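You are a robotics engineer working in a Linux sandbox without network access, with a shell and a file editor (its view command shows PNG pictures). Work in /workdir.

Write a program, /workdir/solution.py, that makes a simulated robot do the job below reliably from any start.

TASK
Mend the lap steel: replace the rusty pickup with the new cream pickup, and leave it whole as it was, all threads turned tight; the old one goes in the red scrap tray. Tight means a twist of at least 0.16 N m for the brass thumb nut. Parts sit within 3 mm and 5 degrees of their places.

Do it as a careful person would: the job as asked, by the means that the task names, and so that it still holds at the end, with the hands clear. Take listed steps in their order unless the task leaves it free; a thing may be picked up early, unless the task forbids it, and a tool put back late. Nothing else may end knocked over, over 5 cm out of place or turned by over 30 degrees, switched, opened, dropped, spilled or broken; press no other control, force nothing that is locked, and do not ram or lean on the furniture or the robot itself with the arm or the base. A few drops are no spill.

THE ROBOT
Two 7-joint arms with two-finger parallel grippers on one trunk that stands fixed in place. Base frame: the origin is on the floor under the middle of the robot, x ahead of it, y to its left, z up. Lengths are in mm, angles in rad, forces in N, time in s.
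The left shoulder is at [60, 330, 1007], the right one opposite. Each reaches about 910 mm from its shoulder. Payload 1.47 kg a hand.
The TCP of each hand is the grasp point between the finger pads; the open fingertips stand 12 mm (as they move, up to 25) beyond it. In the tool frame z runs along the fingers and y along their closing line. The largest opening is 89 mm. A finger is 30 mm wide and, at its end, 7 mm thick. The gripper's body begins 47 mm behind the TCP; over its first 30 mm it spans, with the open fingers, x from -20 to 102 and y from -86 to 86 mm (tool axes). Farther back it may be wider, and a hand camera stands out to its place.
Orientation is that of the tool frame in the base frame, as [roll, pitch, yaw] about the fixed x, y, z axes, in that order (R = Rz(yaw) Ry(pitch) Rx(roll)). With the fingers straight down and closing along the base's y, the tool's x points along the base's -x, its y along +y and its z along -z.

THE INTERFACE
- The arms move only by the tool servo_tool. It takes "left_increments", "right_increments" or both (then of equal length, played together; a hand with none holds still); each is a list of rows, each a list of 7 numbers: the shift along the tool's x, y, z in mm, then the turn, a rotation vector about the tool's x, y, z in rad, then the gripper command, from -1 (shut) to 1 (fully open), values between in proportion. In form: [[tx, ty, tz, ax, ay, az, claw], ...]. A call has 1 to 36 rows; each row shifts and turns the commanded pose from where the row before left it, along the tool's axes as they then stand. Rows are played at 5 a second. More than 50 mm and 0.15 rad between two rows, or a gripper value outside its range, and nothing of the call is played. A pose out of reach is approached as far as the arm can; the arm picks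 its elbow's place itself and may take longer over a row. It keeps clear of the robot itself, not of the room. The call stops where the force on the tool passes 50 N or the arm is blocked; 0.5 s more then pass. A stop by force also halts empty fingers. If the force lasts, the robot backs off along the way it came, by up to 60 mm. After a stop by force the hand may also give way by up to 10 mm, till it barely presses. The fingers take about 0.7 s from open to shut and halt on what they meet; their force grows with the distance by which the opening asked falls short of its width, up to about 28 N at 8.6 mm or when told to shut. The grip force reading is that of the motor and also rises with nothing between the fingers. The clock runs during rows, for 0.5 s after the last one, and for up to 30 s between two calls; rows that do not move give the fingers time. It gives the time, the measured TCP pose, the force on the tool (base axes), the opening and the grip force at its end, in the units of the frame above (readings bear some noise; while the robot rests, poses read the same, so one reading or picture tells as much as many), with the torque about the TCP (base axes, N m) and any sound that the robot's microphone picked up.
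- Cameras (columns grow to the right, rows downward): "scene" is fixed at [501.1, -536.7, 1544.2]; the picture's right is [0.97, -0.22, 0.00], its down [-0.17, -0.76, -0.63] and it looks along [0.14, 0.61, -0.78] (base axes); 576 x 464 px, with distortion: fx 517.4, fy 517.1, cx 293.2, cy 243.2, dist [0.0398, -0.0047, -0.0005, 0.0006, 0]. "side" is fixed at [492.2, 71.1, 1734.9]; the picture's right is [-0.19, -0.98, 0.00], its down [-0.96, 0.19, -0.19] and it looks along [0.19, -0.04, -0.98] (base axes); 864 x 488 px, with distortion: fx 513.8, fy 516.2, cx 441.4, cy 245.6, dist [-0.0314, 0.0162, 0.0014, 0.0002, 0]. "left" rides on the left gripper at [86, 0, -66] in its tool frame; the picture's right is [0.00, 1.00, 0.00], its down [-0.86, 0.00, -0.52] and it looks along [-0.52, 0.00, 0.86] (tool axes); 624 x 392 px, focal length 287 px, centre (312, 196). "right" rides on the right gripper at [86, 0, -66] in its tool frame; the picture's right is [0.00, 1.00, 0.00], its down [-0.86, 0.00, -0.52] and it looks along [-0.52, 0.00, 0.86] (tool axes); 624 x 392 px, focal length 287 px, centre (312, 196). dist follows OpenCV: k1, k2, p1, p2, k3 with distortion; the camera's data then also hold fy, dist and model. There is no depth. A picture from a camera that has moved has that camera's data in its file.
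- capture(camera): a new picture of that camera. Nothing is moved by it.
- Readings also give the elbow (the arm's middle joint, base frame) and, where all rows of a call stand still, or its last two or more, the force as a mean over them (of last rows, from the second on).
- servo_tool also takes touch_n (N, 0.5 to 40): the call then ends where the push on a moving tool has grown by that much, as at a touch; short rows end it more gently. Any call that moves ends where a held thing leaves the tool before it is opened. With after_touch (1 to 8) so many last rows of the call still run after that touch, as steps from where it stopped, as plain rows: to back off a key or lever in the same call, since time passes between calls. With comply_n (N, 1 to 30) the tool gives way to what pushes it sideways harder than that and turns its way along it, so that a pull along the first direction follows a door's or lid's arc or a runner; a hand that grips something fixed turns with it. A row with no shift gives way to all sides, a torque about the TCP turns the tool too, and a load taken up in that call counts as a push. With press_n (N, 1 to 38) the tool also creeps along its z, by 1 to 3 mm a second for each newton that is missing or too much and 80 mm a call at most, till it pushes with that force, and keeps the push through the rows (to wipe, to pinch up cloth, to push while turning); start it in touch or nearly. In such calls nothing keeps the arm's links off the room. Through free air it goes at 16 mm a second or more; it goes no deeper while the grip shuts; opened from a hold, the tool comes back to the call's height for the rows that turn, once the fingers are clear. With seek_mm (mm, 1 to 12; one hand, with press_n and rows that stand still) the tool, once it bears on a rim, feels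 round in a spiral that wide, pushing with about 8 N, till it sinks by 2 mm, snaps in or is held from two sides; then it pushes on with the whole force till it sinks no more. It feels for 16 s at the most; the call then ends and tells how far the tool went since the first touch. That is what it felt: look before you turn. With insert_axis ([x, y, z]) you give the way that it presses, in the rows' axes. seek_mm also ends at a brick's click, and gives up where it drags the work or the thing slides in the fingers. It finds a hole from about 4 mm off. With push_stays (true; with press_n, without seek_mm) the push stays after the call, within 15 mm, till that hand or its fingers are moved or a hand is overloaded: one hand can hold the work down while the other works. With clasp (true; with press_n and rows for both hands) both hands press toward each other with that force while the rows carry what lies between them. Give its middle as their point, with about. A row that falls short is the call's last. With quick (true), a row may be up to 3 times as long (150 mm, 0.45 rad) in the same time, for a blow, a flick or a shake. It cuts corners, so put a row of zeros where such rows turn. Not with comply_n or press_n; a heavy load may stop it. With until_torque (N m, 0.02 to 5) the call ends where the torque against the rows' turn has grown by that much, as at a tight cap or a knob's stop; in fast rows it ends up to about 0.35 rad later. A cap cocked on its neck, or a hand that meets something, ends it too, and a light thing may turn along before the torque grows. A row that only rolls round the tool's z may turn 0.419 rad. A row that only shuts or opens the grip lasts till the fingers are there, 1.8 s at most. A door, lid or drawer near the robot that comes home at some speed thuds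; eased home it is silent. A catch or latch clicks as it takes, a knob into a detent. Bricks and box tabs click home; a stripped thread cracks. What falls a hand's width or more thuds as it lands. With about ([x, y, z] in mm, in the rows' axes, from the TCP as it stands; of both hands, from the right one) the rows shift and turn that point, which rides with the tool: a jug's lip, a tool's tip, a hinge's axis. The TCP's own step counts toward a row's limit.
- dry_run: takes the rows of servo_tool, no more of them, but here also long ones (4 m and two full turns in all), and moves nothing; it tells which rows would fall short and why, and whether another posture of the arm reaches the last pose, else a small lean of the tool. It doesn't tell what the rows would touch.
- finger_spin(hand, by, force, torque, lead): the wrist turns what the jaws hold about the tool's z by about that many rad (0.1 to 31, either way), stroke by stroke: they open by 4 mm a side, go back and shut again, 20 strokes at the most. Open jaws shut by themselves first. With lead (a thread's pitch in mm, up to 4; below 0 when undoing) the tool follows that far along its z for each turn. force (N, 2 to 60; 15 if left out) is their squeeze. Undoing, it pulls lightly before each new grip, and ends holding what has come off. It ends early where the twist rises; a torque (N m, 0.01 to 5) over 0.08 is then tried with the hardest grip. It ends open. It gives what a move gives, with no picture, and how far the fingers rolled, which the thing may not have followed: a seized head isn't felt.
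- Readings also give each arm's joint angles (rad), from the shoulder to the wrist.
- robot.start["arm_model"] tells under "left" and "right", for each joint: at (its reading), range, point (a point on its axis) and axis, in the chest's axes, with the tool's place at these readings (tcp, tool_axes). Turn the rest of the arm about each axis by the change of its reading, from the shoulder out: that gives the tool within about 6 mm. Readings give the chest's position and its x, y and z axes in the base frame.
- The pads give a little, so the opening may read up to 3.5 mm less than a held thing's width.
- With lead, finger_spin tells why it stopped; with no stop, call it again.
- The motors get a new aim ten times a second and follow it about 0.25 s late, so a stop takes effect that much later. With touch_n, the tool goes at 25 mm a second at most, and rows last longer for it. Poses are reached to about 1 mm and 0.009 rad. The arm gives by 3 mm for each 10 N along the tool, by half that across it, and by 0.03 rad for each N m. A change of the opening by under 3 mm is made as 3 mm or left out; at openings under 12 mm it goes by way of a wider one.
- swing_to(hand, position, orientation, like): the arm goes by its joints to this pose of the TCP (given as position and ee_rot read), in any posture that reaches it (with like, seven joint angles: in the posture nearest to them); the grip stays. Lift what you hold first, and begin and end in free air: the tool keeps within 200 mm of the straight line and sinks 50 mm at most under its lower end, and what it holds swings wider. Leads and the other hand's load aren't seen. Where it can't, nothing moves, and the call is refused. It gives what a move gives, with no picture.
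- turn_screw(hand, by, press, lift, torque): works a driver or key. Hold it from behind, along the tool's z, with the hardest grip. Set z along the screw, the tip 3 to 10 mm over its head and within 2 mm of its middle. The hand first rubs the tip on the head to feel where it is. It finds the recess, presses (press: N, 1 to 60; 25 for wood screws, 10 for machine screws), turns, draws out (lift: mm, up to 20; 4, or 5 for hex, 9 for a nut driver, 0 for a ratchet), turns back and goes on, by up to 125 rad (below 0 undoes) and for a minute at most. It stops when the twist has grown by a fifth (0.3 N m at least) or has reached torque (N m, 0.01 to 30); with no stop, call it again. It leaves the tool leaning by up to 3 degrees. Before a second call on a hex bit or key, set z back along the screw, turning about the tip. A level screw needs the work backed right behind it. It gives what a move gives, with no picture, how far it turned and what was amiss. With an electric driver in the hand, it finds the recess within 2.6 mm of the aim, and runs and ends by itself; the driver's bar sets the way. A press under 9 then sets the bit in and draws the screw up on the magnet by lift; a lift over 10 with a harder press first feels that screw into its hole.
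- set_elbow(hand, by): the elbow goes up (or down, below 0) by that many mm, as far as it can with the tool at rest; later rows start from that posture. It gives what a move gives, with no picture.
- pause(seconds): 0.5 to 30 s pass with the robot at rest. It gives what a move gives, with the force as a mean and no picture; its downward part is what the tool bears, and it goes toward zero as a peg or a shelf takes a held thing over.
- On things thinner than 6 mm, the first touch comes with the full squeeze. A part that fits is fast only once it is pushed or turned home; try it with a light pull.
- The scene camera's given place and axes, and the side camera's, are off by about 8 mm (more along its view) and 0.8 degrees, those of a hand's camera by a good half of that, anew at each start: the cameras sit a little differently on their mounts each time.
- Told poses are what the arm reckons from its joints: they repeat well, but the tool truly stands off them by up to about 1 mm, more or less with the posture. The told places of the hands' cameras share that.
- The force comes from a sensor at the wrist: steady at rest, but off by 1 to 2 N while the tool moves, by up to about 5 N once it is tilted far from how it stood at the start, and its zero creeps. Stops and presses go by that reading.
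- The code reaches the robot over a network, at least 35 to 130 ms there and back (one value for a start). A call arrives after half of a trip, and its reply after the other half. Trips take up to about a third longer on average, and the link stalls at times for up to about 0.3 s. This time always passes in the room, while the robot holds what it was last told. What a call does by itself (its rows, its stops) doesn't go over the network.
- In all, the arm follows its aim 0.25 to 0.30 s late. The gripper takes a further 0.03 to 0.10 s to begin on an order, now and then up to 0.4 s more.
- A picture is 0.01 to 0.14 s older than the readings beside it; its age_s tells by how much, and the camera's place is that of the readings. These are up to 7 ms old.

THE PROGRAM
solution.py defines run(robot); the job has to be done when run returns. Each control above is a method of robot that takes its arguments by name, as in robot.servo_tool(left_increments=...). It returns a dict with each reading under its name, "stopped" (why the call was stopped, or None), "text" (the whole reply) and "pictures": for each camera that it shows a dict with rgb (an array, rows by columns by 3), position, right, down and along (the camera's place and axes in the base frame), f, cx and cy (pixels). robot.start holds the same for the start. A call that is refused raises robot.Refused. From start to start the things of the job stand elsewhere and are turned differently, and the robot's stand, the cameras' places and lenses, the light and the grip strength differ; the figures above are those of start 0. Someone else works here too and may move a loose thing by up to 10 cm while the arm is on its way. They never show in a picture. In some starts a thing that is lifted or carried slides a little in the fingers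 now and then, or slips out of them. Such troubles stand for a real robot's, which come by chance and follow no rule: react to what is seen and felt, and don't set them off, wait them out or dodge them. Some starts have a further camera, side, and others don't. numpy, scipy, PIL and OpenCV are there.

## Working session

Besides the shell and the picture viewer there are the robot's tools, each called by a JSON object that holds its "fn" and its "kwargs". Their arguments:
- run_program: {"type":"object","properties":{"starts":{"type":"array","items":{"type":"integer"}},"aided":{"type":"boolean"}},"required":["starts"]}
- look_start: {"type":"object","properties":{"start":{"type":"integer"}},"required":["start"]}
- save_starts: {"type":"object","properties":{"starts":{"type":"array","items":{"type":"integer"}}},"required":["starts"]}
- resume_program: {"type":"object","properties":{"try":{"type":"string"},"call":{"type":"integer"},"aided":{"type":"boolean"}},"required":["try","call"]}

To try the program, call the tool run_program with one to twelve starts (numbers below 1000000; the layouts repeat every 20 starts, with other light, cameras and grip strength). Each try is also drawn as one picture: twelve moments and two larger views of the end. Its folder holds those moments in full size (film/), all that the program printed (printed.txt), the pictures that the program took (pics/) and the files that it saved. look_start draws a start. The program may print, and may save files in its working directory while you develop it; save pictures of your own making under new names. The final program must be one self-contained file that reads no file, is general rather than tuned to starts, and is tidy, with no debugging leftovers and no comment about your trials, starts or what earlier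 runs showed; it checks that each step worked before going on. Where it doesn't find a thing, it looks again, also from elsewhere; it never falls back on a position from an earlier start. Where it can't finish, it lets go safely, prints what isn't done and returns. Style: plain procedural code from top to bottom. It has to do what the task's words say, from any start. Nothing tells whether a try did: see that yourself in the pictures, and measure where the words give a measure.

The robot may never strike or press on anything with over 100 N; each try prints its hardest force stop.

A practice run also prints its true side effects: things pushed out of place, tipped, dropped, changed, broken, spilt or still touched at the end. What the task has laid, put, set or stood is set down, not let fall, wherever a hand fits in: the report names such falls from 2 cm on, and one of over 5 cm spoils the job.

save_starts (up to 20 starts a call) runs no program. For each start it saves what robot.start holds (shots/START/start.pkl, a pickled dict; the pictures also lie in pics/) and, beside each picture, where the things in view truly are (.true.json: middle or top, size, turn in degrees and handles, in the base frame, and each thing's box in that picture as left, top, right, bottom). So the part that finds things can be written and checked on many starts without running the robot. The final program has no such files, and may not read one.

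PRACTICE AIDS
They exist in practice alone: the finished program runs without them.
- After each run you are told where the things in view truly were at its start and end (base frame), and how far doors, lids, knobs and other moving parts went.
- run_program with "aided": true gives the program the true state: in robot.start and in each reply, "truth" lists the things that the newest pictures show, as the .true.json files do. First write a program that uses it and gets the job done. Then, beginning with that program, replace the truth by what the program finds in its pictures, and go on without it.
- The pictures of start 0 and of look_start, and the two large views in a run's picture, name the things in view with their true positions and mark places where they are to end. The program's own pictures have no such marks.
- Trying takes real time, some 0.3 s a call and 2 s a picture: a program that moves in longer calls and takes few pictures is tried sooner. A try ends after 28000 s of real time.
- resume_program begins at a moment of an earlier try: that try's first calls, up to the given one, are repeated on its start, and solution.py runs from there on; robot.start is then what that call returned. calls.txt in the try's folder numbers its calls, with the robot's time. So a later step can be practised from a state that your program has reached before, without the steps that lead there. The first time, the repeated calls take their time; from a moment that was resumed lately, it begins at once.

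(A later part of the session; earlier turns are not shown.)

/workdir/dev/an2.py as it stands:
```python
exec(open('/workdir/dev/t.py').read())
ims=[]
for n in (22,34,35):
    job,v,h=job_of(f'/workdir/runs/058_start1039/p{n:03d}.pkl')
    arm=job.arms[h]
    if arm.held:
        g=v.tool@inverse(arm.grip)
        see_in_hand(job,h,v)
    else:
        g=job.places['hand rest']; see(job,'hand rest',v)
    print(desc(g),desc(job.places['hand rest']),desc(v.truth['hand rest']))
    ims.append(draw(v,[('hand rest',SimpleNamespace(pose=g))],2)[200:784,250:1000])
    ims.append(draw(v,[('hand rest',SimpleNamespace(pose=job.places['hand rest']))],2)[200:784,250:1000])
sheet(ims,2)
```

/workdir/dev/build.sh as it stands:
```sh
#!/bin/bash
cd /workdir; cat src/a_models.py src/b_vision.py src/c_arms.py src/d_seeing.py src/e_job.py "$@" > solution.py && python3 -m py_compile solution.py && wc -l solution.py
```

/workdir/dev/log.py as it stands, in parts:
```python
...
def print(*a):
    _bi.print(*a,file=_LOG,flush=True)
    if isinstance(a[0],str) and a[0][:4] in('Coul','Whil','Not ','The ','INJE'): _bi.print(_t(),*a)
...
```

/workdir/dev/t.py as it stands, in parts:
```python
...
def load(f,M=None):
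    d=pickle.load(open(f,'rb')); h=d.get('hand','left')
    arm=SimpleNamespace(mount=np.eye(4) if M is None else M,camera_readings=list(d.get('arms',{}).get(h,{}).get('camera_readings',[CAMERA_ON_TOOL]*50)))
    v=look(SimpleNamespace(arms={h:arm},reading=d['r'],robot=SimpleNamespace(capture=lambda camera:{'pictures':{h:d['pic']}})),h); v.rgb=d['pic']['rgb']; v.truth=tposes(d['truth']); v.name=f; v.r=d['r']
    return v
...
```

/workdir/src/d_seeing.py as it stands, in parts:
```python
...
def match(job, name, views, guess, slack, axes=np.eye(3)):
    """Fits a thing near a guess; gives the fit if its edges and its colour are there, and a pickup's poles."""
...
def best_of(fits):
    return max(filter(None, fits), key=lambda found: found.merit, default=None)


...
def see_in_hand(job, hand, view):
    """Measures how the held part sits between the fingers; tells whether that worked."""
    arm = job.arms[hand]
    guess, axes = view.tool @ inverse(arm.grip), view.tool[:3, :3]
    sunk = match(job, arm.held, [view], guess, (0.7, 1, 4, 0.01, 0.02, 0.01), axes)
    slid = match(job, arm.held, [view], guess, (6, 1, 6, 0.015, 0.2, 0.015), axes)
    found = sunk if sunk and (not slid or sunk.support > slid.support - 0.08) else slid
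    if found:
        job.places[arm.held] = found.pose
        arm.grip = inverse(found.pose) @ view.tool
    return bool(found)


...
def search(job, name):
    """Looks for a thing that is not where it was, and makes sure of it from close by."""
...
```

```bash
cd /workdir; cat > dev/an4.py <<'EOF'
import pickle,numpy as np
np.set_printoptions(precision=1,suppress=True,linewidth=200)
res=pickle.load(open('/tmp/inhand.pkl','rb'))
def old(o):
    _,s,l=o
    return s if s and (not l or s[0]>l[0]-0.08) else l
def new(m):
    def f(o):
        t,s,l=o
        if t and (not s or t[0]>s[0]+m): s=t
        return s if s and (not l or s[0]>l[0]-0.08) else l
    return f
def merit(o):
    t,s,l=o
    s=max(filter(None,(s,t)),key=lambda x:x[1],default=None)
    return s if s and (not l or s[0]>l[0]-0.08) else l
def err(x): return np.inf if x is None else np.linalg.norm(x[2][:3])
for nm,f in (('old',old),('new-.03',new(-.03)),('new0',new(0)),('new.03',new(.03)),('merit',merit)):
    for name in ('nut','hand rest','old pickup','new pickup'):
        e=np.array([err(f(r[3])) for r in res if r[1]==name])
        print(nm,name,len(e),'none',np.isinf(e).sum(),'>2.5',((e>2.5)&np.isfinite(e)).sum(),'>3.5',((e>3.5)&np.isfinite(e)).sum(),'mean %.2f'%e[np.isfinite(e)].mean())
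for r in res:
    a,b=old(r[3]),merit(r[3])
    if abs(err(a)-err(b))>0.8 or 3<err(b)<99: print(r[0][14:],r[1],r[2],[None if x is None else (round(x[0],2),x[1],x[2]) for x in r[3]])
EOF
python3 dev/an4.py 2>&1 | sed 's/np.float64//g; s/np.int64//g; s/array//g' | cut -c1-260
```

```text
old nut 208 none 2 >2.5 29 >3.5 17 mean 1.83
old hand rest 216 none 0 >2.5 3 >3.5 1 mean 1.15
old old pickup 197 none 5 >2.5 63 >3.5 28 mean 2.02
old new pickup 131 none 12 >2.5 2 >3.5 1 mean 0.98
new-.03 nut 208 none 2 >2.5 29 >3.5 18 mean 1.88
new-.03 hand rest 216 none 0 >2.5 4 >3.5 1 mean 1.16
new-.03 old pickup 197 none 5 >2.5 59 >3.5 24 mean 1.93
new-.03 new pickup 131 none 12 >2.5 3 >3.5 1 mean 0.99
new0 nut 208 none 2 >2.5 28 >3.5 17 mean 1.84
new0 hand rest 216 none 0 >2.5 3 >3.5 1 mean 1.15
new0 old pickup 197 none 5 >2.5 60 >3.5 27 mean 2.00
new0 new pickup 131 none 12 >2.5 2 >3.5 1 mean 0.97
new.03 nut 208 none 2 >2.5 29 >3.5 17 mean 1.84
new.03 hand rest 216 none 0 >2.5 3 >3.5 1 mean 1.16
new.03 old pickup 197 none 5 >2.5 62 >3.5 28 mean 2.02
new.03 new pickup 131 none 12 >2.5 2 >3.5 1 mean 0.97
merit nut 208 none 2 >2.5 29 >3.5 17 mean 1.85
merit hand rest 216 none 0 >2.5 3 >3.5 1 mean 1.15
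merit old pickup 197 none 5 >2.5 60 >3.5 27 mean 1.99
merit new pickup 131 none 12 >2.5 2 >3.5 1 mean 0.97
046_start221/p014.pkl nut put_on_table [((0.86), (42), ([-1.3,  0. ,  0.1,  0.2])), ((0.87), (41), ([-1.4,  0.1, -0.1,  0.6])), ((0.95), (52), ([-2.5,  0.5, -1.3,  0.5]))]
046_start221/p025.pkl old pickup lift [((0.95), (117), ([-2.2,  1.2, -2.6,  0.6])), ((0.93), (113), ([-2.2,  1.2, -2.6,  0.7])), ((0.95), (119), ([-2.6,  1.3, -2.9,  0.6]))]
046_start221/p026.pkl old pickup put_into [((1.0), (131), ([ 0.5, -3.2, -2.7, -0.8])), ((1.0), (131), ([ 0.6, -3.4, -3. , -0.5])), ((1.0), (131), ([ 0.6, -3.6, -3.3, -0.3]))]
046_start221/p058.pkl nut lift [None, ((0.95), (34), ([-1.8,  2.4,  4.2, -2.4])), ((0.95), (33), ([-2.6, -2.1,  6.3, -4.5]))]
046_start221/p063.pkl nut put_into [((0.98), (53), ([-2.8,  1.2, -1. ,  0.6])), ((0.98), (53), ([-2.7,  1.2, -0.8,  0.7])), ((1.0), (55), ([-2.2,  1. , -0.5,  0.9]))]
046_start222/p022.pkl nut put_on_table [((0.87), (39), ([-0.6, -0.2,  6.2,  0.3])), ((0.9), (42), ([-0.6, -0.4,  5.8,  0.2])), ((0.96), (50), ([-0.7, -0.8,  3.8, -1.1]))]
046_start222/p040.pkl old pickup lift [((0.95), (117), ([-3. ,  1.3, -3. ,  0.4])), ((0.99), (129), ([-2.6,  1.2, -2.4,  0.5])), ((0.99), (129), ([-2.7,  1.2, -2.5,  0.5]))]
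046_start222/p041.pkl old pickup put_into [((0.98), (127), ([-0.2, -3.5, -2.4,  0. ])), ((0.98), (126), ([-0.2, -3.6, -2.5,  0. ])), ((0.98), (126), ([-0.2, -3.3, -2.2,  0. ]))]
046_start222/p056.pkl nut lift [((0.79), (23), ([-1.2, -2.2,  7.1, -5.8])), ((0.83), (27), ([-1.1, -2.2,  7.4, -4.9])), ((0.93), (35), ([-1. , -0. ,  7.3, -1.3]))]
046_start222/p057.pkl nut put_on_table [((0.85), (28), ([-0.2, -1.4,  7.8, -0.1])), ((0.92), (33), ([-0.1, -1.8,  6.4, -2.1])), ((1.0), (38), ([-0. , -3.5,  5.1, -2.7]))]
046_start222/p060.pkl nut lift [((0.82), (25), ([ 0.2, -2.5,  7.1, -0.8])), ((0.94), (32), ([ 0.3, -2.8,  6.2, -2.2])), ((0.79), (22), ([ 0.4, -4.3,  5.3, -2.6]))]
046_start223/p037.pkl old pickup lift [((0.87), (105), ([-0.6,  0.2, -1.9,  0. ])), ((0.92), (118), ([-1.5,  0.7, -2.9,  0. ])), ((0.93), (120), ([-1.5,  0.6, -2.9,  0. ]))]
046_start223/p038.pkl old pickup put_into [((1.0), (139), ([-0.8, -1.6, -2.6,  0.7])), ((1.0), (139), ([-0.7, -1.7, -2.9,  1. ])), ((1.0), (139), ([-0.7, -2. , -3.3,  1.2]))]
046_start226/p025.pkl old pickup lift [None, None, ((0.89), (104), ([-1.6,  1.4, -2.9,  0.2]))]
046_start226/p026.pkl old pickup put_into [None, ((0.77), (70), ([-0.4, -4.6, -2.3, -4.2])), ((0.9), (105), ([-0.5, -3.4, -1.5, -2.8]))]
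046_start227/p028.pkl nut put_on_table [None, ((0.74), (15), ([ 1.5,  0.9,  3.7, -0.8])), ((0.68), (11), ([ 1. , -0.9,  4.7, -2.5]))]
046_start227/p040.pkl old pickup put_into [((0.9), (102), ([ 0.6, -1.4, -1.5, -0.3])), ((1.0), (124), ([ 0.6, -2. , -2.5,  0.2])), ((1.0), (125), ([ 0.7, -3.2, -4.1,  0.8]))]
046_start227/p056.pkl nut lift [((0.82), (25), ([ 0.3, -2.5,  6.5,  0.1])), ((0.92), (34), ([ 0.2, -3.8,  4.9, -1.8])), ((1.0), (39), ([ 0.3, -3.3,  4.7, -3.1]))]
046_start227/p060.pkl nut lift [((0.98), (52), ([-3.3,  0.3, -2. ,  0.4])), ((1.0), (54), ([-2.8,  0.1, -1.4,  0.5])), ((1.0), (53), ([-1.9, -0.1, -0.6,  0.7]))]
048_start228/p031.pkl old pickup lift [((0.79), (73), ([ 0.2, -0.6, -1.7,  3.9])), ((0.82), (81), ([-0.1, -0.3, -2.2,  3.6])), ((0.91), (104), ([-1.3,  0.4, -3.1,  3. ]))]
048_start228/p036.pkl old pickup lift [((1.0), (107), ([ 0.6, -3.3, -1.1, -0.7])), ((1.0), (107), ([ 0.7, -3.9, -1.3, -1. ])), ((1.0), (107), ([ 0.9, -5. , -1.7, -1.7]))]
048_start228/p037.pkl old pickup put_on_table [((1.0), (107), ([ 1.4, -1.9, -2.9, -0.3])), ((1.0), (106), ([ 1.6, -2. , -3.3, -0.4])), ((1.0), (107), ([ 1.5, -1.8, -2.7, -1.2]))]
048_start228/p040.pkl old pickup lift [((0.97), (170), ([-0. ,  3.8, -2.3,  0.1])), ((0.98), (172), ([ 0.1,  3.6, -2.3, -0.7])), ((1.0), (180), ([ 0.3,  3. , -2.1, -1. ]))]
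048_start228/p044.pkl old pickup lift [((0.94), (112), ([-1.2, -0.9, -2.7,  0. ])), ((0.94), (113), ([-1.4, -0.8, -3. ,  0. ])), ((0.95), (114), ([-2.1, -1.1, -3.9,  0.2]))]
048_start228/p045.pkl old pickup put_into [((1.0), (127), ([ 0.8, -2.4, -3.2, -0.4])), ((1.0), (127), ([ 0.8, -2.6, -3.5, -0.4])), ((1.0), (126), ([ 0.8, -2.8, -3.8, -0.3]))]
048_start229/p026.pkl old pickup lift [((0.91), (103), ([-1.6,  0.2, -2.7,  0.4])), ((0.82), (81), ([-1.1, -0. , -2.5,  0.7])), ((0.88), (95), ([-2.5,  0.5, -3.6,  0.4]))]
048_start229/p027.pkl old pickup put_into [((0.98), (119), ([ 0.9, -2.7, -1.7, -0.3])), ((0.98), (121), ([ 0.9, -3. , -2.3,  0. ])), ((0.97), (115), ([ 0.9, -3.6, -3.1,  0.4]))]
048_start231/p029.pkl old pickup lift [((0.96), (129), ([-1.6,  1.8, -3.1,  0.9])), ((0.96), (132), ([-1.5,  1.7, -3. ,  1. ])), ((0.98), (137), ([-1.5,  1.7, -3. ,  1.1]))]
048_start232/p026.pkl old pickup lift [((0.95), (123), ([-2.3,  0.8, -2.3,  0.5])), ((0.96), (124), ([-2.4,  0.9, -2.4,  0.4])), ((0.96), (126), ([-2.5,  0.9, -2.5,  0.4]))]
048_start232/p027.pkl old pickup put_into [((0.99), (133), ([ 0.1, -2.5, -2.1,  0. ])), ((0.99), (135), ([ 0.1, -2.6, -2.3,  0. ])), ((0.99), (133), ([ 0.1, -2.6, -2.3,  0. ]))]
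048_start232/p058.pkl nut lift [((0.89), (59), ([-0.6, -1.3,  4.2,  0.2])), ((0.89), (60), ([-0.8, -1.3,  3.9,  0.1])), ((0.97), (72), ([-1.3, -1.3,  3.5, -0.3]))]
048_start232/p059.pkl nut put_on_table [((0.95), (68), ([-2.4, -0.7,  2.3,  0.5])), ((0.99), (74), ([-2.4, -0.8,  2.2,  0.2])), ((0.94), (68), ([-2.7, -1.4,  1.1, -0.3]))]
048_start232/p062.pkl nut lift [((0.63), (10), ([0.8, 4.6, 5. , 5.5])), ((0.74), (18), ([1.1, 5.6, 3.9, 3.7])), ((1.0), (39), ([ 3.7, 11.3, -0.5, -2.5]))]
048_start232/p063.pkl nut put_on_table [((0.98), (38), ([  1.4,   5.4, -10.7,  -1.7])), ((0.93), (35), ([  1.4,   5.4, -10.6,  -2. ])), ((0.9), (33), ([  1.4,   5.4, -10.4,  -2. ]))]
048_start232/p064.pkl nut put_on_table [((0.98), (38), ([  1.4,   4.4, -10.4,  -2. ])), ((0.98), (38), ([  1.4,   4.5, -10.4,  -2. ])), ((0.95), (37), ([  1.4,   4.6, -11. ,  -2. ]))]
048_start235/p025.pkl old pickup lift [((0.95), (117), ([ 0.4,  0.7, -1.9,  0.2])), ((0.9), (103), ([ 0.5,  0.7, -1.8,  0.4])), ((0.99), (125), ([-0.6,  1.1, -2.9,  0.6]))]
048_start235/p026.pkl old pickup put_into [((1.0), (127), ([ 0.5, -2. , -2.6, -0.3])), ((1.0), (127), ([ 0.5, -2.1, -2.8, -0.2])), ((1.0), (127), ([ 0.5, -2.2, -3. , -0.1]))]
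048_start237/p030.pkl old pickup lift [((0.95), (121), ([-2.2,  0.3, -2.9,  2.7])), ((0.97), (127), ([-2.5,  0.5, -3.4,  2.3])), ((0.98), (129), ([-2.3,  0.5, -3. ,  1.8]))]
048_start237/p031.pkl old pickup put_into [((0.98), (129), ([ 0.1, -1.8, -2.3, -1.4])), ((0.98), (129), ([ 0.1, -1.9, -2.5, -1.1])), ((0.99), (131), ([-0. , -1.9, -2.5, -0.8]))]
048_start239/p060.pkl nut put_on_table [((0.9), (63), ([ 1.1, -0.2,  4.5, -0.2])), ((0.88), (60), ([ 1.1, -0.1,  4.2,  0.1])), ((0.91), (69), ([ 1.1, -0.1,  4.2, -0.8]))]
048_start239/p067.pkl nut lift [((0.86), (30), ([ 1.3, -0.8,  7. , -4.4])), ((0.93), (35), ([ 1.2, -1.3,  6.8, -4.2])), ((0.98), (38), ([ 0.8, -2.6,  6.3, -3.7]))]
049_start230/p019.pkl nut lift [None, ((0.8), (25), ([-0.6,  0. ,  5.5, -3. ])), ((0.8), (24), ([ 2.3, -5.8,  8.5, -5.9]))]
049_start240/p020.pkl nut lift [((0.83), (38), ([ 0.7, -0.7,  1.2,  0.4])), ((0.84), (40), ([ 0.5, -0.5,  1.2,  0.7])), ((0.97), (55), ([ 2.8, -1.5, -1.2,  0.4]))]
049_start240/p036.pkl old pickup lift [((0.85), (98), ([-1.4,  0.5, -2. ,  0.6])), ((0.89), (109), ([-1.8,  0.7, -2.5,  0.5])), ((0.87), (105), ([-2.1,  0.8, -2.9,  0.7]))]
049_start241/p030.pkl old pickup lift [((0.97), (134), ([-2.7,  0.6, -2.6,  1.1])), ((0.99), (140), ([-3. ,  0.7, -2.9,  1. ])), ((0.99), (140), ([-3. ,  0.8, -3. ,  1. ]))]
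049_start241/p031.pkl old pickup put_into [((0.99), (142), ([-1.3, -1.8, -2.2,  0.5])), ((0.99), (141), ([-1.3, -1.9, -2.4,  0.7])), ((0.99), (141), ([-1.3, -1.9, -2.5,  0.7]))]
049_start243/p043.pkl old pickup put_into [((0.98), (133), ([ 0.6, -1. , -2.3,  0. ])), ((1.0), (139), ([ 0.6, -1.2, -2.7,  0.2])), ((1.0), (139), ([ 0.6, -1.4, -2.9,  0.5]))]
049_start243/p059.pkl nut lift [((0.69), (26), ([ 1.2, -0.9,  6.9,  2.3])), ((0.72), (30), ([ 1.2, -0.9,  7.1,  1.5])), ((0.75), (35), ([ 1.8, -1.3,  7.7, -0.1]))]
049_start243/p060.pkl nut put_on_table [((0.71), (28), ([-1.7,  0.1,  3.9,  1.6])), ((0.69), (25), ([-1.6,  0.2,  4.2,  0.7])), ((0.68), (23), ([-1.7,  0.1,  4.4,  0.1]))]
049_start243/p066.pkl nut lift [((0.92), (33), ([-1.8, -1.2,  6.2, -3.1])), ((0.92), (33), ([-1.7, -0.5,  5.8, -2.8])), ((0.95), (36), ([-1.5,  0.9,  5.3, -1.9]))]
049_start244/p022.pkl old pickup put_into [((1.0), (137), ([ 0.4, -1.3,  1.4,  0. ])), ((0.99), (135), ([ 0.4, -0.4,  0.5,  0. ])), ((0.99), (135), ([ 0.4, -0.4,  0.5,  0. ]))]
049_start244/p027.pkl new pickup put_into [None, ((0.9), (111), ([ 2.3, -0.8,  2.9, -1.8])), ((0.98), (130), ([ 1.2, -0.8,  1.2, -0.8]))]
049_start246/p027.pkl hand rest carry [((0.79), (120), ([ 0. , -0.2,  7. , -3.5])), ((0.81), (127), ([ 0. , -0.2,  5.8, -2.6])), ((0.83), (138), ([ 0.2, -0.2,  6.1, -2.4]))]
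049_start246/p035.pkl old pickup lift [((0.93), (119), ([-1.8,  1.7, -2.6,  0. ])), ((0.93), (119), ([-1.8,  1.7, -2.7,  0. ])), ((0.93), (119), ([-2. ,  1.7, -2.9,  0. ]))]
049_start246/p036.pkl old pickup put_into [((0.99), (137), ([ 0.4, -2.1, -2.4,  0.4])), ((0.99), (136), ([ 0.5, -2.1, -2.5,  0.5])), ((0.99), (136), ([ 0.5, -2.2, -2.5,  0.5]))]
049_start247/p018.pkl nut lift [((0.98), (51), ([ 0.5,  0.5, -0.1,  0.2])), ((0.96), (49), ([ 1.3,  0.3, -1. ,  0.3])), ((0.96), (49), ([ 1.4,  0.3, -1.1,  0.4]))]
050_start247/p031.pkl old pickup put_into [((0.99), (139), ([ 0.7, -1.6, -2.4,  0.3])), ((0.99), (139), ([ 0.7, -1.7, -2.5,  0.3])), ((0.99), (139), ([ 0.7, -1.8, -2.7,  0.5]))]
052_start248/p041.pkl old pickup lift [((0.98), (181), ([ 2.9, -1.9, -0.4,  0. ])), ((0.98), (181), ([ 2.8, -1.8, -0.3,  0.1])), ((0.98), (181), ([ 2.9, -1.9, -0.4,  0.1]))]
052_start248/p045.pkl old pickup lift [((0.98), (126), ([-2. , -0.9, -2.8,  0.5])), ((0.98), (128), ([-2.1, -1. , -2.9,  0.5])), ((0.98), (126), ([-2.2, -1.1, -3. ,  0.4]))]
052_start248/p046.pkl old pickup put_into [((0.97), (124), ([-0.6, -2.6, -2.5,  0. ])), ((0.99), (130), ([-0.6, -2.7, -2.8,  0. ])), ((0.99), (130), ([-0.6, -2.8, -2.9,  0. ]))]
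052_start250/p027.pkl old pickup put_into [((0.99), (140), ([-0.3, -1.8, -2. ,  0.2])), ((1.0), (144), ([-0.2, -1.9, -2.4,  0.6])), ((1.0), (144), ([-0.2, -2.2, -2.7,  0.8]))]
052_start251/p025.pkl old pickup lift [((0.95), (121), ([-2.6,  0. , -2.8,  0.4])), ((0.96), (124), ([-2.7,  0.1, -2.9,  0.5])), ((0.99), (130), ([-3. ,  0.2, -3.3,  0.5]))]
052_start251/p030.pkl old pickup lift [((0.93), (114), ([-2.3, -1.1, -2.4,  1.1])), ((0.94), (116), ([-2.6, -1.2, -2.9,  1.1])), ((0.95), (117), ([-3.3, -1.3, -3.6,  1. ]))]
052_start251/p031.pkl old pickup put_into [((0.96), (122), ([-0.5, -3.7, -2.8, -1. ])), ((0.98), (127), ([-0.5, -3.9, -3. , -1. ])), ((0.98), (128), ([-0.6, -4.1, -3.4, -1. ]))]
052_start252/p025.pkl old pickup lift [((0.94), (125), ([-1.9,  0.5, -2.4,  0.3])), ((0.94), (125), ([-2.1,  0.6, -2.8,  0.5])), ((0.96), (132), ([-2. ,  0.5, -2.6,  0.5]))]
052_start254/p015.pkl nut lift [((0.93), (48), ([ 1.6, -1.2, -1.5, -1. ])), ((0.95), (49), ([ 2. , -1.3, -2. , -1. ])), ((0.91), (48), ([ 2.3, -1.5, -2.3, -1. ]))]
052_start256/p043.pkl old pickup put_into [((0.96), (127), ([ 0.9, -2.8, -1.9,  0.3])), ((0.98), (134), ([ 0.9, -2.9, -2.1,  0.6])), ((0.99), (136), ([ 0.9, -3.1, -2.4,  0.6]))]
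052_start258/p054.pkl old pickup put_into [((0.99), (137), ([-0.6, -2.5, -1.7, -1. ])), ((1.0), (139), ([-0.6, -2.6, -1.9, -1. ])), ((1.0), (139), ([-0.7, -2.7, -2. , -0.8]))]
058_start1023/p019.pkl nut lift [((0.89), (45), ([ 1.1, -0.4, -0.1, -1. ])), ((0.87), (41), ([ 0.6, -0.3,  0.3, -1. ])), ((0.96), (52), ([ 2.8, -0.7, -1.6, -0.4]))]
058_start1023/p031.pkl old pickup lift [((0.96), (115), ([-2.9,  2.2, -2.3,  0. ])), ((0.99), (123), ([-3. ,  2.3, -2.6,  0.3])), ((0.98), (121), ([-3.3,  2.5, -3.1,  0.6]))]
058_start1023/p032.pkl old pickup put_into [((0.99), (124), ([-1.5, -1.2, -2.4, -1. ])), ((1.0), (126), ([-1.5, -1.4, -2.8, -1. ])), ((1.0), (126), ([-1.5, -1.5, -3. , -0.9]))]
058_start1039/p042.pkl old pickup put_into [((0.97), (136), ([-0.6, -2.2, -1.7,  0. ])), ((1.0), (144), ([-0.6, -2.4, -2.1,  0.2])), ((0.99), (142), ([-0.6, -2.6, -2.4,  0.5]))]
058_start1088/p029.pkl old pickup lift [((0.98), (120), ([-2.2,  1.6, -2.5,  0.7])), ((0.98), (122), ([-2.4,  1.6, -2.7,  0.7])), ((0.97), (117), ([-3. ,  1.9, -3.3,  0.7]))]
058_start1088/p030.pkl old pickup put_into [((0.98), (123), ([-0.1, -2. , -2.6,  0.4])), ((0.98), (120), ([-0. , -2.2, -3.1,  0.8])), ((0.99), (124), ([ 0. , -2.5, -3.5,  1. ]))]
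058_start249/p029.pkl old pickup lift [((0.98), (131), ([-1.8,  0.4, -2.4,  0.7])), ((0.97), (128), ([-2.1,  0.5, -2.7,  0.7])), ((0.98), (130), ([-2.3,  0.5, -2.8,  0.8]))]
058_start249/p030.pkl old pickup put_into [((1.0), (137), ([-0.4, -2.7, -2.6,  0. ])), ((1.0), (136), ([-0.4, -2.8, -2.9,  0. ])), ((1.0), (135), ([-0.3, -2.9, -3.1,  0. ]))]
```

```bash
cd /workdir; python3 - <<'EOF' 2>&1 | sed 's/np.float64//g; s/np.int64//g; s/array//g' | cut -c1-260
import pickle,numpy as np
np.set_printoptions(precision=1,suppress=True,linewidth=200)
res=pickle.load(open('/tmp/inhand.pkl','rb'))
for r in res:
    o=r[3]
    if r[1]=='hand rest' and o[0] and o[1] and (abs(o[0][2]-o[1][2]).max()>0.9): print(r[0][14:],r[1],r[2],[None if x is None else (round(x[0],2),x[1],x[2]) for x in r[3]])
EOF
```

```text
046_start220/p038.pkl hand rest put_into [((0.74), (98), ([ 0.1, -0.2,  5. ,  0. ])), ((0.94), (177), ([-0.8, -0.7, -0.3,  0. ])), ((0.94), (180), ([-0.7, -0.7, -0.2,  0.2]))]
046_start221/p050.pkl hand rest lift [((0.61), (44), ([-1.2,  0.3,  6.1,  0. ])), ((0.96), (173), ([-1.3,  1. ,  0.9,  0. ])), ((0.94), (165), ([-1.3,  1. ,  0.8,  0. ]))]
046_start222/p025.pkl hand rest lift [((0.66), (69), ([ 0.7, -0.5,  4.7,  0.5])), ((0.96), (186), ([-0.5, -0.7, -0.7,  0.1])), ((0.98), (194), ([-0.6, -0.7, -0.8,  0. ]))]
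046_start225/p039.pkl hand rest lift [((0.67), (78), ([ 0.9,  0.3,  4. , -0.5])), ((0.87), (166), ([ 0.6,  0.3, -0. ,  0.1])), ((0.87), (165), ([ 0.6,  0.3, -0. ,  0.1]))]
046_start227/p032.pkl hand rest put_into [((0.77), (104), ([-0.9, -1. ,  5.5, -1.4])), ((0.9), (156), ([-0.9, -0.7,  0.3,  0.2])), ((0.91), (157), ([-0.9, -0.7,  0.3,  0.3]))]
049_start233/p018.pkl hand rest lift [((0.69), (80), ([ 0.7,  0.1,  6.7, -3. ])), ((0.88), (182), ([ 0.6, -0.1, -0.5, -0.3])), ((0.88), (189), ([ 0.7, -0.1, -0.4, -0.2]))]
049_start233/p019.pkl hand rest put_into [((0.72), (97), ([ 0.6, -0.2,  6.8, -2.5])), ((0.93), (187), ([ 0.5, -0.2, -0.7,  0.1])), ((0.92), (182), ([ 0.6, -0.2, -0.7,  0.2]))]
049_start241/p017.pkl hand rest lift [((0.67), (68), ([ 0.8, -0.1,  5.8, -2. ])), ((0.93), (176), ([ 0.7,  0.1,  1.1, -0.2])), ((0.93), (178), ([ 0.7,  0. ,  1.2, -0. ]))]
049_start241/p018.pkl hand rest put_into [((0.67), (68), ([ 0. , -0.9,  7. , -1.3])), ((0.94), (176), ([ 0. , -0.4,  0.9,  0.1])), ((0.94), (179), ([ 0.1, -0.4,  0.9,  0.1]))]
049_start242/p017.pkl hand rest lift [((0.85), (143), ([-0.7, -0.6,  1.9,  0.6])), ((0.97), (207), ([-1.2, -0.5,  0.5,  0.5])), ((0.97), (203), ([-1.2, -0.5,  0.3,  0.5]))]
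049_start242/p018.pkl hand rest put_into [((0.81), (129), ([ 0.3, -0.6,  3.2,  0. ])), ((0.94), (192), ([-0.2, -0.5,  0.5,  0. ])), ((0.94), (194), ([-0.3, -0.5,  0.3,  0. ]))]
049_start243/p029.pkl hand rest lift [((0.69), (83), ([-0.2,  0.5,  7.8, -3.5])), ((0.94), (191), ([-0.1,  0.6, -0.5, -0.2])), ((0.94), (188), ([ 0. ,  0.5, -0.5,  0.2]))]
049_start243/p030.pkl hand rest put_into [((0.71), (89), ([ 0.5, -0.2,  8.3, -3.7])), ((0.89), (175), ([ 0.6, -0.1, -0.2,  0.1])), ((0.92), (181), ([ 0.7, -0.1, -0.3,  0.4]))]
049_start244/p018.pkl hand rest put_into [((0.86), (163), ([-0.4, -0.5,  1.1, -0.1])), ((0.84), (155), ([-0.3, -0.5,  1.3,  1.2])), ((0.83), (152), ([-0.3, -0.4,  1.3,  1.2]))]
049_start244/p033.pkl hand rest lift [((0.82), (141), ([-0.4, -1.2,  0.1,  0.4])), ((0.93), (166), ([-0.5, -1.3, -1.1,  0.7])), ((0.84), (153), ([-0.4, -1.3, -0.3,  0.6]))]
049_start246/p021.pkl hand rest lift [((0.71), (87), ([ 0. , -0.1, 10.7, -5. ])), ((0.86), (146), ([ 0.3,  0. ,  0.8, -0.3])), ((0.83), (143), ([ 0.7, -0.1,  1.1,  0.3]))]
049_start246/p026.pkl hand rest lift [((0.81), (114), ([-0.2, -0.1,  9.3, -3.4])), ((0.84), (141), ([-0.3, -0.2,  2.7, -1.2])), ((0.85), (144), ([-0. , -0.2,  3. , -0.9]))]
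049_start246/p027.pkl hand rest carry [((0.79), (120), ([ 0. , -0.2,  7. , -3.5])), ((0.81), (127), ([ 0. , -0.2,  5.8, -2.6])), ((0.83), (138), ([ 0.2, -0.2,  6.1, -2.4]))]
049_start246/p028.pkl hand rest put_into [((0.71), (85), ([ 0.1, -1. ,  5.3, -2.5])), ((0.95), (182), ([ 0.1, -1. , -1.2,  0.2])), ((0.95), (182), ([ 0.1, -1.1, -1.2,  0.3]))]
050_start247/p023.pkl hand rest put_into [((0.66), (69), ([ 0.2,  1.3,  5.4, -0.2])), ((0.9), (158), ([-0.5,  1.3,  1.2, -0.6])), ((0.9), (159), ([-0.5,  1.2,  1.2, -0.6]))]
052_start250/p019.pkl hand rest put_into [((0.81), (123), ([0.9, 0.1, 2.8, 0.7])), ((0.96), (182), ([ 0.5, -0.1, -0.7,  1.1])), ((0.96), (182), ([ 0.5, -0.1, -0.8,  1.1]))]
058_start1039/p022.pkl hand rest put_into [((0.96), (177), ([-1.3, -0.4,  0.5, -0.2])), ((0.89), (148), ([-0.9, -0.2,  2. ,  1.7])), ((0.89), (142), ([-1.2, -0.4,  0.1,  2. ]))]
058_start1039/p023.pkl hand rest put_on_table [((0.65), (59), ([-1. , -0.2,  4.3, -0.3])), ((0.93), (168), ([-1.1, -0.2, -0.2,  0.5])), ((0.95), (176), ([-1. , -0.1, -0.2,  0.6]))]
058_start1039/p025.pkl hand rest put_on_table [((0.87), (144), ([-0.2, -0.1,  1.6,  0.7])), ((0.96), (161), ([-0.8, -0.3, -0.1,  0.5])), ((0.7), (72), ([ 0. , -0.6, -1.6,  8.8]))]
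058_start1039/p034.pkl hand rest put_into [((0.95), (176), ([-0.6, -0.1, -0.7,  0.6])), ((0.82), (130), ([-0.3, -0.2,  1.2,  2. ])), ((0.9), (144), ([-0.5, -0.3, -0.3,  2.3]))]
```

```bash
cd /workdir; python3 - <<'EOF'
p='src/d_seeing.py'; s=open(p).read()
old='''    sunk = match(job, arm.held, [view], guess, (0.7, 1, 4, 0.01, 0.02, 0.01), axes)
    slid = match(job, arm.held, [view], guess, (6, 1, 6, 0.015, 0.2, 0.015), axes)
    found = sunk if sunk and (not slid or sunk.support > slid.support - 0.08) else slid
    if found:
'''
new='''    still = match(job, arm.held, [view], guess, (0.7, 1, 0.7, 0.005, 0.005, 0.005), axes)
    sunk = match(job, arm.held, [view], guess, (0.7, 1, 4, 0.01, 0.02, 0.01), axes)
    slid = match(job, arm.held, [view], guess, (6, 1, 6, 0.015, 0.2, 0.015), axes)
    found = best_of([sunk, still])
    if not found or (slid and slid.support > found.support + 0.08):
        found = slid
    if found:
'''
assert old in s; open(p,'w').write(s.replace(old,new))
EOF
python3 dev/an2.py; dev/build.sh; awk 'length>120{print FILENAME": "FNR}' solution.py; python3 -m pyflakes solution.py 2>&1 | head; python3 - <<'EOF'
import re,ast
s=open('/workdir/solution.py').read(); t=ast.parse(s)
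names=[]
for n in t.body:
    if isinstance(n,(ast.FunctionDef,ast.ClassDef)): names.append(n.name)
    if isinstance(n,ast.Assign):
        for x in ast.walk(n.targets[0]):
            if isinstance(x,ast.Name): names.append(x.id)
    if isinstance(n,(ast.Import,ast.ImportFrom)): names+= [(a.asname or a.name) for a in n.names]
print([n for n in names if len(re.findall(r'\b'+n+r'\b',s))<2])
print([l for l in s.splitlines() if re.search(r'truth|open\(|pickle|debug|TODO',l)])
EOF
cp solution.py good/v2.py; rm -rf good/src_v2; cp -r src good/src_v2
```

```text
[734.74 115.53 791.35  -0.36   0.05   0.3 ] [734.7  115.55 790.79  -0.34  -0.17   0.31] [736. 116. 790.   0.   0.   0.]
[733.45 114.83 792.26   0.19  -0.23   0.5 ] [733.45 114.86 791.94   0.21  -0.41   0.56] [734. 115. 792.   0.   0.   0.]
[733.53 115.18 787.22   0.11   0.58   0.27] [733.94 115.16 786.31   0.11   0.58   0.23] [734. 116. 782.   0.   0.   0.]
1493 solution.py
python3.13: No module named pyflakes
['run']
[]
```

{"fn": "run_program", "kwargs": {"starts": [300,301,302,303,304,305,306,307,308,309,310,311]}}

```text
start 300: the program ran to its end; ended at 689 s after 206 calls; force stops 0; side effects: none; picture: runs/059_start300/film.png
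truly, at the start (base frame, mm): new cream pickup middle [594.0, -16.0, 751.0], turned 176.0 degrees; chrome hand rest middle [735.0, 200.0, 794.0], turned -90.0 degrees; brass thumb nut middle [671.0, 200.0, 803.0], turned -90.0 degrees; rusty pickup middle [735.0, 200.0, 783.0], turned -90.0 degrees; scrap top [595.0, -200.0, 744.0], turned -90.0 degrees; red scrap tray middle [595.0, -200.0, 755.0], turned -90.0 degrees; lap steel guitar middle [735.0, -81.0, 768.0], turned -90.0 degrees
truly, at the end (base frame, mm): new cream pickup middle [741.0, 200.0, 783.0], turned -91.0 degrees; chrome hand rest middle [742.0, 200.0, 794.0], turned -91.0 degrees; brass thumb nut middle [678.0, 201.0, 803.0], turned 64.0 degrees; rusty pickup middle [594.0, -199.0, 755.0], turned 0.0 degrees; scrap top [595.0, -200.0, 744.0], turned -90.0 degrees; red scrap tray middle [595.0, -200.0, 755.0], turned -90.0 degrees
Could not yet screw the nut tight: the left arm did not get there (it fell short).
The lap steel is mended.

start 301: the program ran to its end; ended at 726 s after 239 calls; force stops 0; side effects: none; picture: runs/059_start301/film.png
truly, at the start (base frame, mm): new cream pickup middle [569.0, -168.0, 751.0], turned -10.0 degrees; chrome hand rest middle [735.0, 100.0, 794.0], turned -90.0 degrees; brass thumb nut middle [671.0, 100.0, 803.0], turned -90.0 degrees; rusty pickup middle [735.0, 100.0, 783.0], turned -90.0 degrees; scrap top [595.0, -300.0, 744.0], turned -90.0 degrees; red scrap tray middle [595.0, -300.0, 755.0], turned -90.0 degrees
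truly, at the end (base frame, mm): new cream pickup middle [736.0, 101.0, 783.0], turned 90.0 degrees; chrome hand rest middle [736.0, 100.0, 794.0], turned -90.0 degrees; brass thumb nut middle [672.0, 101.0, 803.0], turned -118.0 degrees; rusty pickup middle [594.0, -299.0, 755.0], turned 0.0 degrees; scrap top [595.0, -300.0, 744.0], turned -90.0 degrees; red scrap tray middle [595.0, -300.0, 755.0], turned -90.0 degrees
Could not yet put the old pickup in the tray: the old pickup is not where it was.
Could not yet put the old pickup in the tray: the old pickup slipped from the fingers.
The lap steel is mended.

start 302: the program ran to its end; ended at 633 s after 187 calls; force stops 0; side effects: none; picture: runs/059_start302/film.png
truly, at the start (base frame, mm): new cream pickup middle [591.0, 121.0, 751.0], turned 144.0 degrees; chrome hand rest middle [735.0, 200.0, 794.0], turned -90.0 degrees; brass thumb nut middle [671.0, 200.0, 803.0], turned -90.0 degrees; rusty pickup middle [735.0, 200.0, 783.0], turned -90.0 degrees; scrap top [595.0, -200.0, 744.0], turned -90.0 degrees; red scrap tray middle [595.0, -200.0, 755.0], turned -90.0 degrees
truly, at the end (base frame, mm): new cream pickup middle [736.0, 201.0, 783.0], turned 90.0 degrees; chrome hand rest middle [736.0, 200.0, 794.0], turned -90.0 degrees; brass thumb nut middle [672.0, 200.0, 803.0], turned -119.0 degrees; rusty pickup middle [595.0, -198.0, 755.0], turned 0.0 degrees; scrap top [595.0, -200.0, 744.0], turned -90.0 degrees; red scrap tray middle [595.0, -200.0, 755.0], turned -90.0 degrees
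The lap steel is mended.

start 303: the program ran to its end; ended at 609 s after 183 calls; force stops 0; side effects: none; picture: runs/059_start303/film.png
truly, at the start (base frame, mm): new cream pickup middle [558.0, 149.0, 751.0], turned -78.0 degrees; chrome hand rest middle [735.0, 200.0, 794.0], turned -90.0 degrees; brass thumb nut middle [671.0, 200.0, 803.0], turned -90.0 degrees; rusty pickup middle [735.0, 200.0, 783.0], turned -90.0 degrees; scrap top [595.0, -200.0, 744.0], turned -90.0 degrees; red scrap tray middle [595.0, -200.0, 755.0], turned -90.0 degrees
truly, at the end (base frame, mm): new cream pickup middle [735.0, 200.0, 783.0], turned -90.0 degrees; chrome hand rest middle [735.0, 200.0, 794.0], turned -90.0 degrees; brass thumb nut middle [671.0, 200.0, 803.0], turned -110.0 degrees; rusty pickup middle [596.0, -198.0, 755.0], turned 0.0 degrees; scrap top [595.0, -200.0, 744.0], turned -90.0 degrees; red scrap tray middle [595.0, -200.0, 755.0], turned -90.0 degrees
The lap steel is mended.

start 304: the program ran to its end; ended at 616 s after 169 calls; force stops 0; side effects: none; picture: runs/059_start304/film.png
truly, at the start (base frame, mm): new cream pickup middle [585.0, 177.0, 751.0], turned -111.0 degrees; chrome hand rest middle [735.0, 300.0, 794.0], turned -90.0 degrees; brass thumb nut middle [671.0, 300.0, 803.0], turned -90.0 degrees; rusty pickup middle [735.0, 300.0, 783.0], turned -90.0 degrees; scrap top [595.0, -100.0, 744.0], turned -90.0 degrees; red scrap tray middle [595.0, -100.0, 755.0], turned -90.0 degrees
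truly, at the end (base frame, mm): new cream pickup middle [735.0, 299.0, 783.0], turned -90.0 degrees; chrome hand rest middle [735.0, 299.0, 794.0], turned -90.0 degrees; brass thumb nut middle [671.0, 299.0, 803.0], turned 71.0 degrees; rusty pickup middle [596.0, -103.0, 755.0], turned 180.0 degrees; scrap top [595.0, -100.0, 744.0], turned -90.0 degrees; leaflet middle [948.0, 368.0, 873.0], turned -87.0 degrees
The lap steel is mended.

start 305: the program ran to its end; ended at 590 s after 169 calls; force stops 0; side effects: none; picture: runs/059_start305/film.png
truly, at the start (base frame, mm): new cream pickup middle [574.0, 178.0, 751.0], turned 2.0 degrees; chrome hand rest middle [735.0, 250.0, 794.0], turned -90.0 degrees; brass thumb nut middle [671.0, 250.0, 803.0], turned -90.0 degrees; rusty pickup middle [735.0, 250.0, 783.0], turned -90.0 degrees; scrap top [595.0, -150.0, 744.0], turned -90.0 degrees; red scrap tray middle [595.0, -150.0, 755.0], turned -90.0 degrees; lap steel guitar middle [735.0, -32.0, 768.0], turned -90.0 degrees
truly, at the end (base frame, mm): new cream pickup middle [734.0, 249.0, 783.0], turned 90.0 degrees; chrome hand rest middle [735.0, 249.0, 794.0], turned -90.0 degrees; brass thumb nut middle [671.0, 249.0, 803.0], turned -107.0 degrees; rusty pickup middle [597.0, -153.0, 755.0], turned -180.0 degrees; scrap top [595.0, -150.0, 744.0], turned -90.0 degrees; red scrap tray middle [595.0, -150.0, 755.0], turned -90.0 degrees
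The lap steel is mended.

start 306: the program ran to its end; ended at 680 s after 194 calls; force stops 0; side effects: none; picture: runs/059_start306/film.png
truly, at the start (base frame, mm): new cream pickup middle [558.0, -8.0, 751.0], turned 100.0 degrees; chrome hand rest middle [735.0, 200.0, 794.0], turned -90.0 degrees; brass thumb nut middle [671.0, 200.0, 803.0], turned -90.0 degrees; rusty pickup middle [735.0, 200.0, 783.0], turned -90.0 degrees; scrap top [595.0, -200.0, 744.0], turned -90.0 degrees; red scrap tray middle [595.0, -200.0, 755.0], turned -90.0 degrees
truly, at the end (base frame, mm): new cream pickup middle [736.0, 199.0, 783.0], turned 90.0 degrees; chrome hand rest middle [736.0, 200.0, 794.0], turned -90.0 degrees; brass thumb nut middle [671.0, 200.0, 803.0], turned 68.0 degrees; rusty pickup middle [596.0, -199.0, 755.0], turned 0.0 degrees; scrap top [595.0, -200.0, 744.0], turned -90.0 degrees; red scrap tray middle [595.0, -200.0, 755.0], turned -90.0 degrees
The lap steel is mended.

start 307: the program ran to its end; ended at 774 s after 235 calls; force stops 0; side effects: none; picture: runs/059_start307/film.png
truly, at the start (base frame, mm): new cream pickup middle [550.0, -34.0, 751.0], turned 178.0 degrees; chrome hand rest middle [735.0, 200.0, 794.0], turned -90.0 degrees; brass thumb nut middle [671.0, 200.0, 803.0], turned -90.0 degrees; rusty pickup middle [735.0, 200.0, 783.0], turned -90.0 degrees; scrap top [595.0, -200.0, 744.0], turned -90.0 degrees; red scrap tray middle [595.0, -200.0, 755.0], turned -90.0 degrees; lap steel guitar middle [735.0, -82.0, 768.0], turned -90.0 degrees
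truly, at the end (base frame, mm): new cream pickup middle [735.0, 201.0, 783.0], turned -90.0 degrees; chrome hand rest middle [735.0, 201.0, 794.0], turned -90.0 degrees; brass thumb nut middle [671.0, 201.0, 803.0], turned 32.0 degrees; rusty pickup middle [594.0, -199.0, 755.0], turned 0.0 degrees; scrap top [595.0, -200.0, 744.0], turned -90.0 degrees; red scrap tray middle [595.0, -200.0, 755.0], turned -90.0 degrees
Could not yet put the old pickup in the tray: the old pickup slipped from the fingers.
Could not yet put the old pickup in the tray: the old pickup slipped from the fingers.
The lap steel is mended.

start 308: the program ran to its end; ended at 650 s after 183 calls; force stops 0; side effects: none; picture: runs/059_start308/film.png
truly, at the start (base frame, mm): new cream pickup middle [585.0, 116.0, 751.0], turned -42.0 degrees; chrome hand rest middle [735.0, 150.0, 794.0], turned -90.0 degrees; brass thumb nut middle [671.0, 150.0, 803.0], turned -90.0 degrees; rusty pickup middle [735.0, 150.0, 783.0], turned -90.0 degrees; scrap top [595.0, -250.0, 744.0], turned -90.0 degrees; red scrap tray middle [595.0, -250.0, 755.0], turned -90.0 degrees; lap steel guitar middle [735.0, -132.0, 768.0], turned -90.0 degrees
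truly, at the end (base frame, mm): new cream pickup middle [736.0, 150.0, 783.0], turned -90.0 degrees; chrome hand rest middle [736.0, 151.0, 794.0], turned -90.0 degrees; brass thumb nut middle [672.0, 151.0, 803.0], turned 83.0 degrees; rusty pickup middle [595.0, -248.0, 755.0], turned 0.0 degrees; scrap top [595.0, -250.0, 744.0], turned -90.0 degrees; red scrap tray middle [595.0, -250.0, 755.0], turned -90.0 degrees
The lap steel is mended.

start 309: the program ran to its end; ended at 629 s after 185 calls; force stops 0; side effects: none; picture: runs/059_start309/film.png
truly, at the start (base frame, mm): new cream pickup middle [556.0, 56.0, 751.0], turned 34.0 degrees; chrome hand rest middle [735.0, 200.0, 794.0], turned -90.0 degrees; brass thumb nut middle [671.0, 200.0, 803.0], turned -90.0 degrees; rusty pickup middle [735.0, 200.0, 783.0], turned -90.0 degrees; scrap top [595.0, -200.0, 744.0], turned -90.0 degrees; red scrap tray middle [595.0, -200.0, 755.0], turned -90.0 degrees; lap steel guitar middle [735.0, -82.0, 768.0], turned -90.0 degrees
truly, at the end (base frame, mm): new cream pickup middle [735.0, 199.0, 783.0], turned 90.0 degrees; chrome hand rest middle [735.0, 199.0, 794.0], turned -90.0 degrees; brass thumb nut middle [671.0, 200.0, 803.0], turned -116.0 degrees; rusty pickup middle [595.0, -199.0, 755.0], turned 0.0 degrees; scrap top [595.0, -200.0, 744.0], turned -90.0 degrees; red scrap tray middle [595.0, -200.0, 755.0], turned -90.0 degrees
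The lap steel is mended.

start 310: the program ran to its end; ended at 626 s after 183 calls; force stops 0; side effects: none; picture: runs/059_start310/film.png
truly, at the start (base frame, mm): new cream pickup middle [554.0, 128.0, 751.0], turned -34.0 degrees; chrome hand rest middle [735.0, 200.0, 794.0], turned -90.0 degrees; brass thumb nut middle [671.0, 200.0, 803.0], turned -90.0 degrees; rusty pickup middle [735.0, 200.0, 783.0], turned -90.0 degrees; scrap top [595.0, -200.0, 744.0], turned -90.0 degrees; red scrap tray middle [595.0, -200.0, 755.0], turned -90.0 degrees; lap steel guitar middle [735.0, -82.0, 768.0], turned -90.0 degrees
truly, at the end (base frame, mm): new cream pickup middle [735.0, 200.0, 783.0], turned -90.0 degrees; chrome hand rest middle [736.0, 199.0, 794.0], turned -90.0 degrees; brass thumb nut middle [671.0, 200.0, 803.0], turned -115.0 degrees; rusty pickup middle [596.0, -199.0, 755.0], turned 0.0 degrees; scrap top [595.0, -200.0, 744.0], turned -90.0 degrees; red scrap tray middle [595.0, -200.0, 755.0], turned -90.0 degrees
The lap steel is mended.

start 311: the program ran to its end; ended at 691 s after 207 calls; force stops 0; side effects: none; picture: runs/059_start311/film.png
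truly, at the start (base frame, mm): new cream pickup middle [574.0, -128.0, 751.0], turned -173.0 degrees; chrome hand rest middle [735.0, 100.0, 794.0], turned -90.0 degrees; brass thumb nut middle [671.0, 100.0, 803.0], turned -90.0 degrees; rusty pickup middle [735.0, 100.0, 783.0], turned -90.0 degrees; scrap top [595.0, -300.0, 744.0], turned -90.0 degrees; red scrap tray middle [595.0, -300.0, 755.0], turned -90.0 degrees; lap steel guitar middle [735.0, -182.0, 768.0], turned -90.0 degrees
truly, at the end (base frame, mm): new cream pickup middle [736.0, 97.0, 783.0], turned -91.0 degrees; chrome hand rest middle [737.0, 96.0, 794.0], turned -90.0 degrees; brass thumb nut middle [673.0, 97.0, 803.0], turned 65.0 degrees; rusty pickup middle [597.0, -298.0, 755.0], turned 0.0 degrees; scrap top [595.0, -300.0, 744.0], turned -90.0 degrees; red scrap tray middle [595.0, -300.0, 755.0], turned -90.0 degrees
Could not yet take the hand rest off: the hand rest slipped from the fingers.
The lap steel is mended.
```

```bash
cd /workdir/runs/059_start300; ls . film | head -60; ls pics | wc -l; sed -n '160,210p' calls.txt | cut -c1-260
```

```text
.:
calls.txt
film
film.png
pics
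printed.txt
solution.py

film:
00_0s.png
01_19s.png
02_31s.png
03_49s.png
04_132s.png
05_254s.png
06_311s.png
07_346s.png
08_407s.png
09_478s.png
10_585s.png
11_689s.png
112
160 463.6 s servo_tool
161 464.6 s servo_tool
162 464.8 s capture
163 465.7 s servo_tool
164 467.7 s servo_tool
165 469.6 s servo_tool
166 471.2 s servo_tool
167 471.2 s capture
168 478.0 s servo_tool
169 478.1 s capture
170 479.9 s servo_tool
171 479.9 s capture
172 480.9 s servo_tool
173 481.9 s servo_tool
174 484.9 s servo_tool
175 501.2 s finger_spin
176 501.2 s capture
177 503.2 s servo_tool
178 505.6 s servo_tool
179 507.2 s servo_tool
180 508.7 s swing_to
181 510.1 s servo_tool
182 513.1 s servo_tool
183 513.2 s capture
184 514.0 s servo_tool
185 515.9 s servo_tool
186 524.2 s finger_spin
187 524.2 s capture
188 525.2 s servo_tool
189 585.0 s finger_spin
190 585.1 s capture
191 586.0 s servo_tool
192 646.4 s finger_spin
193 646.4 s capture
194 647.4 s servo_tool
195 671.8 s finger_spin
196 671.8 s capture
197 672.7 s servo_tool
198 674.6 s servo_tool
199 676.0 s servo_tool
200 677.8 s servo_tool
201 679.4 s servo_tool
202 682.8 s servo_tool
203 682.9 s capture
204 684.4 s servo_tool
205 686.9 s swing_to
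206 688.6 s servo_tool
```

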